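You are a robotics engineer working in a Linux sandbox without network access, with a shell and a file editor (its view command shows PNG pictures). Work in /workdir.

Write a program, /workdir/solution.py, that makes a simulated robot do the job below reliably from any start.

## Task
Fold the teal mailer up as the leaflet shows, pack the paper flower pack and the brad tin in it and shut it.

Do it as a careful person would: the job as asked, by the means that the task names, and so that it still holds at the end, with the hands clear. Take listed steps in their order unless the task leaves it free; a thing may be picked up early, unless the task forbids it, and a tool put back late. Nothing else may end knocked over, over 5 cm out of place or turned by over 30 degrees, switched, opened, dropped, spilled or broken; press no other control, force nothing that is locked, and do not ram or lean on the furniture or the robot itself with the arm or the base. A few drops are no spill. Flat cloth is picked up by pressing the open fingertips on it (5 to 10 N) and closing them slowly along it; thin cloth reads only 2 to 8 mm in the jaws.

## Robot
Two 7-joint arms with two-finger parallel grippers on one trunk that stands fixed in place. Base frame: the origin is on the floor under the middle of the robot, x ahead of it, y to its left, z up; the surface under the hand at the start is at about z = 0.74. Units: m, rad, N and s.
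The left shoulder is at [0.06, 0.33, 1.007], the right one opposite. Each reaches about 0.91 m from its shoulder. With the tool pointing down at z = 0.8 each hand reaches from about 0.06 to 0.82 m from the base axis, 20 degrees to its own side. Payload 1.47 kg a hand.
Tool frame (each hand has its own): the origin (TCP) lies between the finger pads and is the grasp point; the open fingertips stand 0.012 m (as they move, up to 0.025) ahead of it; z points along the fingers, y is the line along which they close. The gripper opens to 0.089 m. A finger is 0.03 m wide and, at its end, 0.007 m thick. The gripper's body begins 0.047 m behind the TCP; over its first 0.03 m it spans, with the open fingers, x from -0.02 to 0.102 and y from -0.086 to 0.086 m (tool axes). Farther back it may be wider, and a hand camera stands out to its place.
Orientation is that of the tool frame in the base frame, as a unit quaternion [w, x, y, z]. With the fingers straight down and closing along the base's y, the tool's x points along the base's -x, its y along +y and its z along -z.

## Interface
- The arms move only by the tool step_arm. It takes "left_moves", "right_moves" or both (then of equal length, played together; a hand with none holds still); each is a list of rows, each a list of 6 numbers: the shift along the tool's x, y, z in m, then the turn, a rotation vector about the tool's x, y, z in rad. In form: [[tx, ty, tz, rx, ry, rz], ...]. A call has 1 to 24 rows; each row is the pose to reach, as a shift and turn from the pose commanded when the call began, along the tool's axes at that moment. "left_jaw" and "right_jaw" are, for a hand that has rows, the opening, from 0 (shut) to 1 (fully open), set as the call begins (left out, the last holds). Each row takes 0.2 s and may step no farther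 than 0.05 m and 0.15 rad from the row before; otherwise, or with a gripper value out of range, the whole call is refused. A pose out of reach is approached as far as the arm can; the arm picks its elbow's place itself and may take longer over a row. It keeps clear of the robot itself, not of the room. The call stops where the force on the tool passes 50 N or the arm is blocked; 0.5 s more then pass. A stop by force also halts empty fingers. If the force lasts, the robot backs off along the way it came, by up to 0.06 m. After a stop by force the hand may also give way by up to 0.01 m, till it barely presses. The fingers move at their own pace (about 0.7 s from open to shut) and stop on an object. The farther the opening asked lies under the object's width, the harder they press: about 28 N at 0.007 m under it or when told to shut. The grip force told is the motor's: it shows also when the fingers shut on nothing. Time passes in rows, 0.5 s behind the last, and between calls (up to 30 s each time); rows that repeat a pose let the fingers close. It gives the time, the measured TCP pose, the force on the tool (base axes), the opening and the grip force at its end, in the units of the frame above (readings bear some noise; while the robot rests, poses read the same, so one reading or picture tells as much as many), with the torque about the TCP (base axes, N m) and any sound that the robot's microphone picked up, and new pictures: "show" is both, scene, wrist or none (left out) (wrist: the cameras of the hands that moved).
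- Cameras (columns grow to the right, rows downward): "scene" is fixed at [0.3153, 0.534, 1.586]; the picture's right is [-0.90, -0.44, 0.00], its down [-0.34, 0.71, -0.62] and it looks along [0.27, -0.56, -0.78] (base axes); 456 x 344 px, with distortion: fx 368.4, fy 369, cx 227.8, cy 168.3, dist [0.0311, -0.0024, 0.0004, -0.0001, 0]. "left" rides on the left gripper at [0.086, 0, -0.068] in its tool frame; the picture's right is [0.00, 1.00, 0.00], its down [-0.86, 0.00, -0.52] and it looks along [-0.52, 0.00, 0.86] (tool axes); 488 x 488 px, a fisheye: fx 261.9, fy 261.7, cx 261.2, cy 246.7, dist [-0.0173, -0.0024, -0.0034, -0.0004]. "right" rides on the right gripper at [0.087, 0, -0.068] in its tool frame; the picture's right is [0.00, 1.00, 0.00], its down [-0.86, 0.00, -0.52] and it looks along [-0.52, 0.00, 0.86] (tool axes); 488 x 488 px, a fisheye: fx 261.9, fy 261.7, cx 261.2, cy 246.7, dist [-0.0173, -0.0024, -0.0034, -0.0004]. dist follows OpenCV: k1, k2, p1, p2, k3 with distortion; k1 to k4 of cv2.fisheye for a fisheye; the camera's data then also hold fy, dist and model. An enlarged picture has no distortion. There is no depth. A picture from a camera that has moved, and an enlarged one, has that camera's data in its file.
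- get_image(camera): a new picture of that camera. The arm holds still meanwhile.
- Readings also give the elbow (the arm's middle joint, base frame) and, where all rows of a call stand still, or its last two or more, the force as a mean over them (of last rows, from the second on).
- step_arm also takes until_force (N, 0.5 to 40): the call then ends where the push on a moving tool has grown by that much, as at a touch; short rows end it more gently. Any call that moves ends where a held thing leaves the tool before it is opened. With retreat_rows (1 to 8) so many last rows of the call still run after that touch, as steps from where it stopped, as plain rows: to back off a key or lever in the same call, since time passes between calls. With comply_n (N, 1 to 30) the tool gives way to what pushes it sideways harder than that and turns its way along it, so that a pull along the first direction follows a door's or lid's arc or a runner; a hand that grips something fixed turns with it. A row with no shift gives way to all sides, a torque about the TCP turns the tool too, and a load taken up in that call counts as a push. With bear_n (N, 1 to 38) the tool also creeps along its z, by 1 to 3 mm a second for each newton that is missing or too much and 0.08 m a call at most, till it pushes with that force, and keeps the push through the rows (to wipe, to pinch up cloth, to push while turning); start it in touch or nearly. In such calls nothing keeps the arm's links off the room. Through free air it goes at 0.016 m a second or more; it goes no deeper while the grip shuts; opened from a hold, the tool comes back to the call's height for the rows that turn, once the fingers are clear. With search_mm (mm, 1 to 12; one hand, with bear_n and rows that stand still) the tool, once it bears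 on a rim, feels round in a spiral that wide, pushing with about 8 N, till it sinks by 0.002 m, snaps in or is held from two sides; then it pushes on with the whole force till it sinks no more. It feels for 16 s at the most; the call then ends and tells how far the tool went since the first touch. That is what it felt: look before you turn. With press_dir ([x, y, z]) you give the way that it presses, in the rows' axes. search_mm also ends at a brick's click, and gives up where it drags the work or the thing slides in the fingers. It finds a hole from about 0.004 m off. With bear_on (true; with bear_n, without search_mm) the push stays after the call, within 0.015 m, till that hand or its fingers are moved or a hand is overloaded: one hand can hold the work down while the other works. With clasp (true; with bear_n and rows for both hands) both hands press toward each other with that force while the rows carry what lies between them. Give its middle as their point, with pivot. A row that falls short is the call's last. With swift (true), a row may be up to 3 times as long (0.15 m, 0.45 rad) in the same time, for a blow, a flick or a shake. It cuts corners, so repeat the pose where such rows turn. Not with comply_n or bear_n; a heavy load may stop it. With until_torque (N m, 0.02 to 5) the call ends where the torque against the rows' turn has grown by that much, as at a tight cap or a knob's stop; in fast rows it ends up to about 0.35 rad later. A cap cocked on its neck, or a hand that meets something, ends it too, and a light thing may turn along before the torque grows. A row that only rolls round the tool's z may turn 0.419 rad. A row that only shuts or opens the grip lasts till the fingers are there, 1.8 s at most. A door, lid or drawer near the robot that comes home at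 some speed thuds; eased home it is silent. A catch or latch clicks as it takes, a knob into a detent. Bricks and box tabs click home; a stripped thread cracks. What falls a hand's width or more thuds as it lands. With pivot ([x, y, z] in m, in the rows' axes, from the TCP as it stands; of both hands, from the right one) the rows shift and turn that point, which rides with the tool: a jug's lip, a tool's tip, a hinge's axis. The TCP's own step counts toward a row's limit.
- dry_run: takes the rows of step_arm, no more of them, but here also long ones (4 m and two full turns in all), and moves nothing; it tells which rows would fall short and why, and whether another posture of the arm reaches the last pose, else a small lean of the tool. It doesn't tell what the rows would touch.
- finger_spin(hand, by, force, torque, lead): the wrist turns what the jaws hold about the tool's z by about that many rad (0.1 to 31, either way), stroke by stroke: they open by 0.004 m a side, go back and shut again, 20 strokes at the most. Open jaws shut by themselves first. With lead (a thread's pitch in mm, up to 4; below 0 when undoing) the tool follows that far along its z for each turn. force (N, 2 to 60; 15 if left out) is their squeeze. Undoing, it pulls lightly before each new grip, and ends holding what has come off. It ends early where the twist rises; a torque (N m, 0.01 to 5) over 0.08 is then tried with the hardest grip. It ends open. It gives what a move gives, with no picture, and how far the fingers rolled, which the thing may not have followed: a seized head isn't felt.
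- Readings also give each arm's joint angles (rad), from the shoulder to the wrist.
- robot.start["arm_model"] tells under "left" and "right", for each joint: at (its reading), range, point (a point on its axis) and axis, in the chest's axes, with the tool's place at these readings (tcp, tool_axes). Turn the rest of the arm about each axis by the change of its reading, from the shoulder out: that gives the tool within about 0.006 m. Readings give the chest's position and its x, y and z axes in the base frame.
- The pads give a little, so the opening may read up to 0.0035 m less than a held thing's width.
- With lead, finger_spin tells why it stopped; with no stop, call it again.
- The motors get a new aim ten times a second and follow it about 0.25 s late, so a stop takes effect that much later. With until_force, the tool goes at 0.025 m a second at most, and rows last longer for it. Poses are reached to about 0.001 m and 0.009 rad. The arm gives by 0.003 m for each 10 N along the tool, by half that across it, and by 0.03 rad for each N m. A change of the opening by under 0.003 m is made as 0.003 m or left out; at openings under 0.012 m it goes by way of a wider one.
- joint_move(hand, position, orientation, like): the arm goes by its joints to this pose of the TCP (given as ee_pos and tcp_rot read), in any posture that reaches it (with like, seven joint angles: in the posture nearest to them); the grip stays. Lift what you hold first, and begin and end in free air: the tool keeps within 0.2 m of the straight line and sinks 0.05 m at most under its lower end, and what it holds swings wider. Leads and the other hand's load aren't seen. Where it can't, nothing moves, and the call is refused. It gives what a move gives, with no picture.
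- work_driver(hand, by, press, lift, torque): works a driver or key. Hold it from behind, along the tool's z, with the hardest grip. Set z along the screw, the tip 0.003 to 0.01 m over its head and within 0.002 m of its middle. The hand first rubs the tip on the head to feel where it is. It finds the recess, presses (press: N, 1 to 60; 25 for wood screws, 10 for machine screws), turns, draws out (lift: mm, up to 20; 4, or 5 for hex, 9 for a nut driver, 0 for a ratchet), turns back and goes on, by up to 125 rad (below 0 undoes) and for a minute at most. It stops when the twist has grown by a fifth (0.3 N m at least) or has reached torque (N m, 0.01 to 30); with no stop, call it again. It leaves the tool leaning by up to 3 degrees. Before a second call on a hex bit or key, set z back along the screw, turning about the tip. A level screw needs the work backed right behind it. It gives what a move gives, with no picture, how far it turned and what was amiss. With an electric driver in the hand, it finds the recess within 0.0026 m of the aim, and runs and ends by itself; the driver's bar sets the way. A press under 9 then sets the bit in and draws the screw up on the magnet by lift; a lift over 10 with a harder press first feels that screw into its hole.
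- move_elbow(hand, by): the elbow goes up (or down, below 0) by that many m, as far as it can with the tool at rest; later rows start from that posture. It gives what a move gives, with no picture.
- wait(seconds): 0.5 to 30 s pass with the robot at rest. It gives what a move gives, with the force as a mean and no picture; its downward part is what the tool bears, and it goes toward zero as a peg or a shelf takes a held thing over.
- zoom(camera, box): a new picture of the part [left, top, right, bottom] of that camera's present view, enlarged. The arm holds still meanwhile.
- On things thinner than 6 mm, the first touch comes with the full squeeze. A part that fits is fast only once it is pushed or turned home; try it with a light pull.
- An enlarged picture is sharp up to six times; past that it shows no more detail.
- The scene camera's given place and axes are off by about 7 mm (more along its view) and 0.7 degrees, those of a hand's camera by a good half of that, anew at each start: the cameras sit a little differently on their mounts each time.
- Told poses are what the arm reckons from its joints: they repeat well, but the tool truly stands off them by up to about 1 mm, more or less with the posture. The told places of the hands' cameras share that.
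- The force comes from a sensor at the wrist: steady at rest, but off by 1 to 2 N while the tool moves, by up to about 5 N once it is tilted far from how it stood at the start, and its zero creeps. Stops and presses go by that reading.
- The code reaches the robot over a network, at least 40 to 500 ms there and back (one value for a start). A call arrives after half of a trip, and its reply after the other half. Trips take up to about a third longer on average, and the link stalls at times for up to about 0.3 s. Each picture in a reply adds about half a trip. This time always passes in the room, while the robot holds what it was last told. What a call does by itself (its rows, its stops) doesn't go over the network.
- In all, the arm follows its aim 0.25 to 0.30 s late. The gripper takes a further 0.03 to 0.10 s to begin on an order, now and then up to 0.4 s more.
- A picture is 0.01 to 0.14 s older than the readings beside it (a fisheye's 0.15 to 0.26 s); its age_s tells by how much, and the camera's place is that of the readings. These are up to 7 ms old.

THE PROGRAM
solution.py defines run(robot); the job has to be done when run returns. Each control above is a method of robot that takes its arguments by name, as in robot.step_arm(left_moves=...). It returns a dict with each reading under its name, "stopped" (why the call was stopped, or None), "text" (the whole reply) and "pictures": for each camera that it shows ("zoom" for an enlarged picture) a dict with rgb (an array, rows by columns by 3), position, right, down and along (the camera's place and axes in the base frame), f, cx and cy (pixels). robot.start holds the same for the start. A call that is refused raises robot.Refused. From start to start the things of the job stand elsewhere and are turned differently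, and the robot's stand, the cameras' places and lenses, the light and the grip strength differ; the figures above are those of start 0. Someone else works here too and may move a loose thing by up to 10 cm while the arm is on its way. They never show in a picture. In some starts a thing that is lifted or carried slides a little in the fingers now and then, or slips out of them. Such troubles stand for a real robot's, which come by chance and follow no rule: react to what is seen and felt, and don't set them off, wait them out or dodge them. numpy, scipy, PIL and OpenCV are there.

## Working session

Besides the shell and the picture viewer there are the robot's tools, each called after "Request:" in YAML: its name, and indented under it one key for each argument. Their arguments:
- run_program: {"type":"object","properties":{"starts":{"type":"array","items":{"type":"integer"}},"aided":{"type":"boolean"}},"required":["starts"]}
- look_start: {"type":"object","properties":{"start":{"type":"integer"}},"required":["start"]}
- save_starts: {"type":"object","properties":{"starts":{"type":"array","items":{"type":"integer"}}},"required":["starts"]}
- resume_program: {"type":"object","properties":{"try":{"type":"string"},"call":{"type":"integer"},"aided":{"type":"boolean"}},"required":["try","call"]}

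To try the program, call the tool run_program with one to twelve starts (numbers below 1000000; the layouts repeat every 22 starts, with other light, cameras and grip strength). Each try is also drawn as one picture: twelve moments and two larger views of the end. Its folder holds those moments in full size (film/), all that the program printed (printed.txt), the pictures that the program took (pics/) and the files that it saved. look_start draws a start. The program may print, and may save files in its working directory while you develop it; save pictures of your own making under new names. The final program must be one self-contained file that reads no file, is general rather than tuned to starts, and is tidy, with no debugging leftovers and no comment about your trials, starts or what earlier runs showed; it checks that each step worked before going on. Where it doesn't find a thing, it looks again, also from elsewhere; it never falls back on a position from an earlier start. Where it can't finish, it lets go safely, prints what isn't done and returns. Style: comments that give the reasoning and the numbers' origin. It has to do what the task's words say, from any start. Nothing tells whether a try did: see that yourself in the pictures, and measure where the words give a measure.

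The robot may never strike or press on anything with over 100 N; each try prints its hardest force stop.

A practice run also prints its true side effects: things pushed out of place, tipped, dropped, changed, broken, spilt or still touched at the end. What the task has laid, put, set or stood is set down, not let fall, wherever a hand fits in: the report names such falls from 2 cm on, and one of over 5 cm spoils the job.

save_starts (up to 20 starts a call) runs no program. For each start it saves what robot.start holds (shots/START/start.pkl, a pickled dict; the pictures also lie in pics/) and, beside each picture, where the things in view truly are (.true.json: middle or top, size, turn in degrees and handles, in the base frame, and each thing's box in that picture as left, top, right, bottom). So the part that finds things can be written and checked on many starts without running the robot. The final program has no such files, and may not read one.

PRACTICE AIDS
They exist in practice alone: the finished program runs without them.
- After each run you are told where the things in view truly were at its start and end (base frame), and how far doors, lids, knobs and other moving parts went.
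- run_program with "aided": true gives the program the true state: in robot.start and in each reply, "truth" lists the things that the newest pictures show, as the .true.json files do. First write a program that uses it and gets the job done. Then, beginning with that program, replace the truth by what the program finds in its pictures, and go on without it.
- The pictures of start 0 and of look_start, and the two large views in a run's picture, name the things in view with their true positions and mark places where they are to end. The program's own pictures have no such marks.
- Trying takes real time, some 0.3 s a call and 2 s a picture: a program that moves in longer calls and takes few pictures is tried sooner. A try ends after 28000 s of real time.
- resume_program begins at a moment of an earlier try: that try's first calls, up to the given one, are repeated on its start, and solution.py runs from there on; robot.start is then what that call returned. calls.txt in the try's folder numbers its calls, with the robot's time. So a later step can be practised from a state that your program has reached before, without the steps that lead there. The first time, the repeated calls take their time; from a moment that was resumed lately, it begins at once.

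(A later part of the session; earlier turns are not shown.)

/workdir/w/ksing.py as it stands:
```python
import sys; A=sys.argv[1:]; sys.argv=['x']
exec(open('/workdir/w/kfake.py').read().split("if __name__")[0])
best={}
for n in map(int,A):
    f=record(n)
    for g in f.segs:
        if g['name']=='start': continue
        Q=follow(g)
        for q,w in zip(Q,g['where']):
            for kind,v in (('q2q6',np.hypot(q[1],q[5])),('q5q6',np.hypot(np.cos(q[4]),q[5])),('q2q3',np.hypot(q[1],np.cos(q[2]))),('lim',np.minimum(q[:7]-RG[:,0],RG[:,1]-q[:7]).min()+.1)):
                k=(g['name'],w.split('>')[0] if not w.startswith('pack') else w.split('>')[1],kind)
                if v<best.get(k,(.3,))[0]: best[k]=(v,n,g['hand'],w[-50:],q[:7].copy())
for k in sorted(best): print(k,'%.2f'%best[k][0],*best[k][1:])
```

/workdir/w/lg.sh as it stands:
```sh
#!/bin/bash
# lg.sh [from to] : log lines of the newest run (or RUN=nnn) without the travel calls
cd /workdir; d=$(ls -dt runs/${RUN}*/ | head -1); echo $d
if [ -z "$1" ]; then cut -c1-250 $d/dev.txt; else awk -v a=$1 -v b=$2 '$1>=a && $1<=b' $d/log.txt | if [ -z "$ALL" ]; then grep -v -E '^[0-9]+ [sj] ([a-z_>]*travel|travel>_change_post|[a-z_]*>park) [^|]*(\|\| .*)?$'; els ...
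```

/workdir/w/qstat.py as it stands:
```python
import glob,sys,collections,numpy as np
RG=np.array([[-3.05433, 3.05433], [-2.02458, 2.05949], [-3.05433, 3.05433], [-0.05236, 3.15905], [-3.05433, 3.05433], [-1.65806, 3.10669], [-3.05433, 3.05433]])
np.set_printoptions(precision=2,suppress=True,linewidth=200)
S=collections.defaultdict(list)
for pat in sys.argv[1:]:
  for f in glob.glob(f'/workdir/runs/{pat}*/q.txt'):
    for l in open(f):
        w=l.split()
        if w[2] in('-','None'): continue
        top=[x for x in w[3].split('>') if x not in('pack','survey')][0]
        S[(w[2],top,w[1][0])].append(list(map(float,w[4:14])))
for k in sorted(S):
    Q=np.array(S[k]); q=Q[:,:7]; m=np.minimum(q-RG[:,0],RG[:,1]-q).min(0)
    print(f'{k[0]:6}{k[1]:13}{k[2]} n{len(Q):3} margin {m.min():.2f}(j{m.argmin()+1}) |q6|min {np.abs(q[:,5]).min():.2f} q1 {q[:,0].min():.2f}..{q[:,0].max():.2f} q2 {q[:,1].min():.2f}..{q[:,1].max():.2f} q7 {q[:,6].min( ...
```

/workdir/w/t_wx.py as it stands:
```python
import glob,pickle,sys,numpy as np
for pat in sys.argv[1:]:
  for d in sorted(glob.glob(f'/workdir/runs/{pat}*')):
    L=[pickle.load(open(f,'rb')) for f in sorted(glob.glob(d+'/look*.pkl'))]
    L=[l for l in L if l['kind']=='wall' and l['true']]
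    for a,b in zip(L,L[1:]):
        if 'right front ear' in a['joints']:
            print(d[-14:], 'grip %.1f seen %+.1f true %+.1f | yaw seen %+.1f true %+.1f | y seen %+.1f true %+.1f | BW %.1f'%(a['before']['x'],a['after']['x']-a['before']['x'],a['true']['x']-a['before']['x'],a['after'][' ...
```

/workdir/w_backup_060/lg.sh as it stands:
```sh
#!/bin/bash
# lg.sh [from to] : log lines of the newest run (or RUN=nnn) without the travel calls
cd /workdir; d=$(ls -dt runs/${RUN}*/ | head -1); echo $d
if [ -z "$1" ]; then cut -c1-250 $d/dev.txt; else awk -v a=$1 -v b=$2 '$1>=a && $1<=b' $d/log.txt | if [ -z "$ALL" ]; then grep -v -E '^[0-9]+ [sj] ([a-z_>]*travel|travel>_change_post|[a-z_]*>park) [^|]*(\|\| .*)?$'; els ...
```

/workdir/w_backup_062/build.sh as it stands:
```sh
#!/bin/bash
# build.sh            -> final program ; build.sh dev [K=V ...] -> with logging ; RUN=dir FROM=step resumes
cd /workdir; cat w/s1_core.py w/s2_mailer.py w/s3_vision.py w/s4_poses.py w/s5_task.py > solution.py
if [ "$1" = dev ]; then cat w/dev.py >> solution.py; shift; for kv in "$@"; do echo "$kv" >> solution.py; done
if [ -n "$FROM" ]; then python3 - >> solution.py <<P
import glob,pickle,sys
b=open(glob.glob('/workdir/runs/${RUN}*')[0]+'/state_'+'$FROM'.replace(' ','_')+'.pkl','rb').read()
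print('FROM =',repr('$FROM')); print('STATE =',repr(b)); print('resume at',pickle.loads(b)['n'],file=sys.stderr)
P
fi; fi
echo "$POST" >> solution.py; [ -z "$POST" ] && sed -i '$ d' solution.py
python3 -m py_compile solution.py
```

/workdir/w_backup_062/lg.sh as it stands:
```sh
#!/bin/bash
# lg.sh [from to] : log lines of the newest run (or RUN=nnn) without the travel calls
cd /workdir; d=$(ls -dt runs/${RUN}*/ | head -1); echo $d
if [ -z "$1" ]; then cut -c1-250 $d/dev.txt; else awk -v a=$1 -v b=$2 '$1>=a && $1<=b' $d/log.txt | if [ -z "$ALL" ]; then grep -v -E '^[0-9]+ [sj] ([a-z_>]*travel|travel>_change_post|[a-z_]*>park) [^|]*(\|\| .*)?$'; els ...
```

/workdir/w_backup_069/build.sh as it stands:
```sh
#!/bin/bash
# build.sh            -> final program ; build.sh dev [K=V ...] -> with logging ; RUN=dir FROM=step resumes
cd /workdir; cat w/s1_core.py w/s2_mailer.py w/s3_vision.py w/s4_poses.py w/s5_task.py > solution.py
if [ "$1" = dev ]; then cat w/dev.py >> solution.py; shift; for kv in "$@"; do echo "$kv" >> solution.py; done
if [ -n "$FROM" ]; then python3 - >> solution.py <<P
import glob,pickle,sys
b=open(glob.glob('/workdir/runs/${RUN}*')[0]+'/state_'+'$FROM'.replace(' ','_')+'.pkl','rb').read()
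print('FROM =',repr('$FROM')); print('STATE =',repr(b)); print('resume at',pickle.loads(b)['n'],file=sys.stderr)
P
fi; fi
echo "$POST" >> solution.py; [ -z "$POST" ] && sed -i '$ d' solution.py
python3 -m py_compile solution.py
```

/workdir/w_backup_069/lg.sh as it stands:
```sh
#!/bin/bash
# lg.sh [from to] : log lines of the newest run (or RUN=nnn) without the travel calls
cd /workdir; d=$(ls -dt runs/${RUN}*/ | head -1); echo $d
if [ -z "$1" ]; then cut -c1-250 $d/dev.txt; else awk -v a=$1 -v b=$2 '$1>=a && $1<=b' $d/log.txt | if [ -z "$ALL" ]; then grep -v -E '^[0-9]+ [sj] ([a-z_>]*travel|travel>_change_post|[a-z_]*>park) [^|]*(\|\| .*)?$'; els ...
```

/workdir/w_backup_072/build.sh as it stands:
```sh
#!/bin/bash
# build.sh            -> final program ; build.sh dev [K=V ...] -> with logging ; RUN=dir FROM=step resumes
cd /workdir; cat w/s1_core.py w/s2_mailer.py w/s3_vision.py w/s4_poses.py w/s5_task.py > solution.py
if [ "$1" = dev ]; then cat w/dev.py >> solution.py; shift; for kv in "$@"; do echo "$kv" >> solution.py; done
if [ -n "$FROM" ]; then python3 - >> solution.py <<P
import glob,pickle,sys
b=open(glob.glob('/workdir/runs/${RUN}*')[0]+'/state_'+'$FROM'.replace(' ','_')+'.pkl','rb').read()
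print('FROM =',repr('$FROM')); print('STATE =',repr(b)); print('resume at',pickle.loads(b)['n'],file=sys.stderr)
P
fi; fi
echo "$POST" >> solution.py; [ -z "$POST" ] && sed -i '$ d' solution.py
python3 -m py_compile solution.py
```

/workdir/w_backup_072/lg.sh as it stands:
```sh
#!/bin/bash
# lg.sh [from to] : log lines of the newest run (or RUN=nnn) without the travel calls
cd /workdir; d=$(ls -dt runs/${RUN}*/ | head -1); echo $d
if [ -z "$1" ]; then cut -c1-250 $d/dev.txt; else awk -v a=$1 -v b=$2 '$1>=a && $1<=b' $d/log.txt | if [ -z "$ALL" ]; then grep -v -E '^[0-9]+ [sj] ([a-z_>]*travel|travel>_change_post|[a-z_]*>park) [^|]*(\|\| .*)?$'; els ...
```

Request:
resume_program:
  try: "073_start707"
  call: 318
  aided: true

```text
start 707: the program ran to its end; ended at 762 s after 105 calls; force stops 0; side effects: none; picture: runs/077_start707/film.png
truly, at the start (base frame, m): teal mailer middle [0.556, -0.163, 0.741], turned -101.0 degrees; paper flower pack middle [0.634, 0.274, 0.749], turned -11.0 degrees; teal mailer inside top [0.56, -0.164, 0.743], turned -101.0 degrees; brad tin middle [0.655, -0.373, 0.749], turned 40.0 degrees; teal mailer right front ear middle [0.454, -0.254, 0.741], turned to -0.0 degrees (shut 90.0, open 0.0); teal mailer front wall middle [0.474, -0.148, 0.741], turned to 0.0 degrees (shut 90.0, open 0.0); teal mailer right outer wall middle [0.533, -0.28, 0.741], turned to -0.0 degrees (shut 90.0, open 0.0); teal mailer left front ear middle [0.495, -0.041, 0.741], turned to -0.0 degrees (shut 90.0, open 0.0); teal mailer right wall top middle [0.527, -0.314, 0.741], turned to 0.0 degrees (shut 90.0, open 0.0); teal mailer right inner wall middle [0.521, -0.346, 0.741], turned to 0.0 degrees (shut 90.0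, open 0.0); teal mailer left inner wall middle [0.591, 0.019, 0.741], turned to 0.0 degrees (shut 90.0, open 0.0); teal mailer left wall top middle [0.585, -0.013, 0.741], turned to 0.0 degrees (shut 90.0, open 0.0); teal mailer left outer wall middle [0.578, -0.046, 0.741], turned to -0.0 degrees (shut 90.0, open 0.0); teal mailer right back ear middle [0.617, -0.285, 0.741], turned to 0.0 degrees (shut 90.0, open 0.0); teal mailer back wall middle [0.639, -0.179, 0.741], turned to -0.0 degrees (shut 90.0, open 0.0)
truly, at the end (base frame, m): teal mailer middle [0.511, 0.003, 0.741], turned -90.0 degrees; paper flower pack middle [0.641, 0.314, 0.749], turned -120.0 degrees; teal mailer inside top [0.515, 0.003, 0.743], turned -90.0 degrees; brad tin middle [0.71, -0.367, 0.749], turned 41.0 degrees; teal mailer left lid wing middle [0.568, 0.102, 0.855], turned to 0.0 degrees (shut 90.0, open 0.0); teal mailer right lid wing middle [0.568, -0.097, 0.855], turned to 0.4 degrees (shut 90.0, open 0.0); teal mailer right wall top middle [0.511, -0.083, 0.803], turned to 87.1 degrees (shut 90.0, open 0.0); teal mailer left inner wall middle [0.51, 0.189, 0.743], turned to 0.2 degrees (shut 90.0, open 0.0); teal mailer left wall top middle [0.51, 0.155, 0.742], turned to 0.5 degrees (shut 90.0, open 0.0); teal mailer right outer wall middle [0.511, -0.086, 0.772], turned to 89.5 degrees (shut 90.0, open 0.0); teal mailer left back ear middle [0.542, 0.088, 0.772], turned to 90.0 degrees (shut 90.0, open 0.0); teal mailer left front ear middle [0.48, 0.088, 0.771], turned to 89.7 degrees (shut 90.0, open 0.0); teal mailer right inner wall middle [0.511, -0.079, 0.773], turned to 92.2 degrees (shut 90.0, open 0.0); teal mailer right back ear middle [0.542, -0.082, 0.772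], turned to 89.4 degrees (shut 90.0, open 0.0); teal mailer left outer wall middle [0.51, 0.122, 0.742], turned to 0.7 degrees (shut 90.0, open 0.0); teal mailer tuck flap middle [0.569, 0.003, 0.933], turned to -0.0 degrees (shut 90.0, open 0.0)
truly, parts that move: teal mailer right front ear turns from 90 (shut) to 0 (open) degrees: -0 at the start, -0 to 92 on the way, 89.5 at the end; teal mailer front wall turns from 90 (shut) to 0 (open) degrees: 0 at the start, 0 to 89.8 on the way, 89.2 at the end; teal mailer right outer wall turns from 90 (shut) to 0 (open) degrees: -0 at the start, -0 to 90.4 on the way, 89.5 at the end; teal mailer left front ear turns from 90 (shut) to 0 (open) degrees: -0 at the start, -0 to 90.4 on the way, 89.7 at the end; teal mailer right wall top turns from 90 (shut) to 0 (open) degrees: 0 at the start, 0 to 98.9 on the way, 87.1 at the end; teal mailer right inner wall turns from 90 (shut) to 0 (open) degrees: 0 at the start, 0 to 110 on the way, 92.2 at the end; teal mailer left inner wall turns from 90 (shut) to 0 (open) degrees: 0 at the start, 0 to 0.2 on the way, 0.2 at the end; teal mailer left wall top turns from 90 (shut) to 0 (open) degrees: 0 at the start, 0 to 0.5 on the way, 0.5 at the end
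[4] letting go: left hand out of reach, approached as far as the arm can: row 1 (row 1: joint 7 at its end (1 is at the shoulder); short by 0.014 m and 0.0 rad)
```

```bash
cd /workdir; w/lg.sh; ALL=1 W=170 w/lg.sh 1 12;  grep -h ' vise ' runs/077*/q.txt | grep -v park | awk '{n=split($4,a,">"); $4=a[n-1]">"a[n]; print}' | head -5; W=170 w/lg.sh 22 48
```

```text
runs/077_start707/
letting go: left hand out of reach, approached as far as the arm can: row 1 (row 1: joint 7 at its end (1 is at the shoulder); short by 0.014 m and 0.0 rad)
[17] look x=514(-0.8) y=4(+0.2) yaw=-0(+0.2) FW=60(+0.0?) BW=62(+0.0?)
[17] == right side wall locked
[36] wall x=511(+0.4) y=-1(+2.5) yaw=0(-0.2) FW=89(-1.0) BW=61(+0.1) RFE=89(-2.6) RBE=88(-1.0)
[62] wall x=510(-0.6) y=3(+0.7) yaw=0(+0.2) FW=90(+0.8) BW=87(-0.7)
[76] wall x=511(-1.4) y=3(+1.0) yaw=0(-0.2) FW=90(-0.3) BW=87(-0.2) ROW=44(+0.4)
[105] look x=511(-1.3) y=3(+0.5) yaw=0(+0.1) pitch=0(+0.0?) FW=89(+0.0?) BW=87(+0.0?) ROW=90(-0.8) RWT=87(+3.1) RIW=92(-2.2)
runs/077_start707/
1 s unpinch>set_jaws L[-64.4 49.4 35.7] F[-0.2 -1.9 4.6] g3.2 e0.2 R[-0. -200. 190.] F[0. -1.3 -2.5] g88.8 e0.1 || M(511,4,0,t0) LFE=90 FW=72 LBE=90 RFE=89 BW=63 RBE=88 l
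2 s let_go>unpinch L[-64.5 49.6 35.6] F[-0.9 -0.4 5.1] g2.7 e0.2 R[-0.3 -262. 223.3] F[-0.1 -0.9 -2.] g88.8 e0.4 || M(511,4,0,t0) LFE=90 FW=72 LBE=90 RFE=89 BW=62 RBE=88 
3 s unpinch>set_jaws L[-64.4 49.3 34.8] F[-0.7 -0.4 1.2] g24.0 e0.9 || M(511,4,0,t0) LFE=90 FW=61 LBE=90 RFE=89 BW=62 RBE=88 lid=2
4 s let_go>unpinch L[-65.5 49.9 37.6] F[-0.5 -0.8 1.4] g24.0 e67.9 | left hand out of reach, approached as far as the arm can: row 1 (row 1: joint 7 at its end (1 is at t
5 s park>_reaches L[-65.3 50. 38.3] F[-0.7 -0.8 1.5] g24.0 e319.2 R[-0.1 -261.7 223.5] F[0.1 -0.8 -2.4] g88.8 e97.0 | left hand out of reach, approached as far as the arm
6 s _rise>_reaches L[-65.2 50.4 41.5] F[-0.5 -0.4 1.3] g24.0 e106.2 | left hand out of reach, approached as far as the arm can: row 2 (row 2: joint 7 at its end (1 is at 
7 s _rise>_reaches L[-65.8 50.2 148.3] F[-0.7 -0.8 1.4] g24.0 e0.9 || M(514,4,0,t0) LFE=90 FW=61 LBE=90 RFE=89 BW=62 RBE=88 lid=2
8 s _rise>_reaches R[-0.1 -261.6 223.5] F[-0.2 -0.9 -2.6] g88.8 e0.1 || M(514,4,0,t0) LFE=90 FW=61 LBE=90 RFE=89 BW=62 RBE=88 lid=2
9 j _cp_logged>_change_post L[-30. 182.5 184.2] F[-0.2 -0.3 0.9] g24.0 e0.5 q[1.58, -0.76, -1.16, 2.43, -0.87, 0.9, -2.82] || M(514,4,0,t0) LFE=90 FW=61 LBE=90 lid=2
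10 j _cp_logged>_change_post L[-57.9 267.4 206.1] F[-0.3 -0.4 1.1] g24.0 e0.7 q[1.06, -0.55, -0.86, 2.4, -0.37, 1.01, -2.71] || M(514,4,0,t0) LFE=90 LBE=90 RFE=89 RBE=88
11 j _cp_logged>_change_post L[-97.1 290.7 218.2] F[-0.5 -0.3 1.2] g24.0 e0.5 q[0.63, -0.43, -0.62, 2.35, 0.04, 1.2, -2.53] || M(514,4,0,t0) LFE=90 LBE=90 RFE=89 RBE=88
12 j _cp_logged>_change_post L[-110.2 274.6 235.7] F[-0.8 -0.5 1.3] g24.0 e0.4 q[0.19, -0.31, -0.37, 2.31, 0.44, 1.37, -2.35] || M(514,4,0,t0) LFE=90 RFE=89 RBE=88
27 left vise travel>travel 0.20 0.40 0.19 1.85 -2.79 -0.80 -1.43 0.22 0.29 1.26
28 left vise grip_front_w>pinch 0.21 0.26 0.34 2.32 -2.75 0.03 -1.55 0.18 0.29 1.28
29 left vise pinch>set_jaws 0.21 0.26 0.34 2.32 -2.76 0.03 -1.55 0.18 0.29 1.28
30 left vise square_walls>grip_front_w 0.32 0.62 0.10 1.71 -2.73 -0.72 -1.48 0.26 0.26 1.22
31 left vise square_walls>carry 0.33 0.61 0.10 1.73 -2.73 -0.70 -1.47 0.26 0.26 1.22
runs/077_start707/
22 j _cp_logged>_change_post L[115.2 517.3 350.9] F[-0.4 -0.5 0.7] g88.8 e0.7 q[-0.24, -0.14, -0.06, 2.17, -0.84, 0.32, -2.17] || M(514,4,0,t0) LFE=90 FW=61 LBE=90 RFE=89
23 j _cp_logged>_change_post L[150.9 422.3 398.8] F[-0.9 -0.5 1.6] g88.8 e0.9 q[-0.14, -0.15, -0.14, 2.15, -1.29, 0.01, -2.15] || M(514,4,0,t0) LFE=90 FW=61 LBE=90 RFE=89
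24 j _cp_logged>_change_post L[124.6 311.8 384.8] F[-1. -0.9 1.7] g88.8 e0.4 q[-0.15, -0.15, -0.09, 2.13, -1.72, -0.32, -2.15] || M(514,4,0,t0) LFE=90 FW=61 LBE=90 RFE=89
25 j _cp_logged>_change_post L[41.1 249. 327.2] F[-0.9 -1. 2.] g88.8 e0.8 q[-0.08, -0.15, -0.14, 2.09, -2.21, -0.64, -2.08] || M(514,4,0,t0) FW=61 RFE=89 BW=62 RBE=88 lid
26 j _cp_logged>_change_post L[-73.4 268.3 268.6] F[-0.3 -1. 1.4] g88.8 e0.4 q[-0.1, -0.15, -0.08, 2.07, -2.66, -0.96, -2.05] || M(514,4,0,t0) LFE=90 FW=61 RFE=89 BW=62 R
28 s grip_front_w>pinch L[-71.7 44.5 32.7] F[-0.6 -1. 1.7] g36.0 e1.0 || M(514,4,0,t0) LFE=90 FW=61 LBE=90 RFE=89 BW=62 RBE=88
29 s pinch>set_jaws L[-70.9 44.8 32.6] F[-1. -0.7 1.6] g2.7 e0.4 || M(515,4,0,t0) LFE=90 FW=60 LBE=90 RFE=89 BW=62 RBE=88
30 s square_walls>grip_front_w L[-53. 44.7 37.5] F[-1.1 -1. 3.3] g3.2 e1.3 || M(516,3,0,t0) LFE=90 FW=89 LBE=90 RFE=89 BW=61 RBE=88 lid=2
31 s square_walls>carry L[-53.2 45.1 37.6] F[-1. -0.3 5.] g3.2 e1.2 || M(510,-1,0,t0) LFE=90 FW=89 LBE=90 RFE=89 BW=61 RBE=88 lid=2
32 s park>_reaches R[-78. -258.1 278.6] F[-0.5 -1.2 -2.3] g88.8 e0.5 || M(510,-1,0,t0) LFE=90 FW=89 LBE=90 RFE=89 BW=61 RBE=88 lid=2
33 j _cp_logged>_change_post R[-78.4 -259.2 274.] F[0. -1.2 -1.6] g88.8 e0.8 q[-0.27, -0.19, -0.12, 2.26, 0.85, 1.56, -2.18] || M(510,-1,0,t0) LFE=90 FW=89 LBE=90 RFE=89 
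37 s park>_reaches L[-56.4 43.5 37.6] F[-0.3 -0.5 4.9] g3.2 e1.3 R[-81.5 -260.1 278.2] F[0. -1.1 -2.1] g88.8 e0.7 || M(511,0,0,t0) LFE=90 FW=89 LBE=90 RFE=89 BW=61 RBE=88
38 j _cp_logged>_change_post L[-56.3 43.5 37.7] F[-0.3 -0.9 4.7] g3.2 e1.4 q[0.33, 0.61, 0.1, 1.73, -2.73, -0.7, -1.47] R[-116.4 -264.4 237.7] F[0. 0.5 -0.4] g88.8 e0.8 q
39 j _cp_logged>_change_post L[-56.3 43.5 37.7] F[-0.5 -0.9 4.3] g3.2 e1.4 q[0.33, 0.61, 0.1, 1.73, -2.73, -0.7, -1.47] R[-82.2 -280.6 263.8] F[0.2 -0.1 0.3] g88.8 e0.3 q
41 s fold_side>square_walls L[-56.3 43.5 37.6] F[-0.6 -0.7 5.3] g3.2 e1.3 R[33.1 -88.2 74.6] F[0.6 1.4 0.6] g0.0 e0.6 || M(511,0,0,t0) LFE=90 FW=89 LBE=90 RFE=89 BW=61 RB
42 s fold_side>square_walls R[6.5 -86. 50.6] F[-1.1 -0.4 4.6] g0.0 e2.9 || M(511,0,1,t0) LFE=90 FW=89 LBE=90 RFE=89 BW=88 RBE=92 lid=2
43 s fold_side>square_walls R[7.7 -84.3 49.1] F[-2.5 -1.8 12.6] g0.0 e8.5 || M(511,0,1,t0) LFE=90 FW=90 LBE=90 RFE=92 BW=87 RBE=94 lid=2
44 s unpinch>set_jaws L[-57.4 43.9 36.3] F[-0.8 -0.6 1.5] g24.0 e0.5 R[7.7 -84.3 49.1] F[-1.4 -1.2 11.6] g0.0 e8.5 || M(511,0,1,t0) LFE=90 FW=90 LBE=90 RFE=92 BW=87 RBE=9
45 s square_walls>unpinch L[-57.2 70.7 112.] F[-1. -0.3 1.5] g24.0 e0.6 R[7.7 -84.3 49.1] F[-1.4 -1.5 11.5] g0.0 e8.5 || M(511,0,1,t0) LFE=90 FW=90 LBE=90 RFE=92 BW=87 RB
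46 s park>_reaches L[-81.9 270.6 267.] F[-0.7 -0.8 1.7] g24.0 e0.9 R[7.8 -84.4 49.1] F[-2. -1.5 12.1] g0.0 e8.5 || M(511,0,1,t0) LFE=90 FW=90 LBE=90 RFE=92 BW=87 RBE=94 l
47 j _cp_logged>_change_post L[37.9 174.1 322.6] F[-0.6 -1.4 1.7] g24.0 e0.8 q[-0.01, 0.07, -0.06, 1.81, -2.32, -0.89, -1.78] R[7.8 -84.6 49.1] F[-1.6 -1.3 11.7] g0.0 e8.
48 j _cp_logged>_change_post L[136.7 166.4 417.1] F[-1.3 -1.3 2.5] g24.0 e0.7 q[0.0, -0.01, -0.03, 1.89, -1.87, -0.45, -1.76] R[7.8 -84.6 49.1] F[-1.1 -1.2 11.2] g0.0 e8.
```

```bash
cd /workdir; w/build.sh dev
```

```text
(no output)
```

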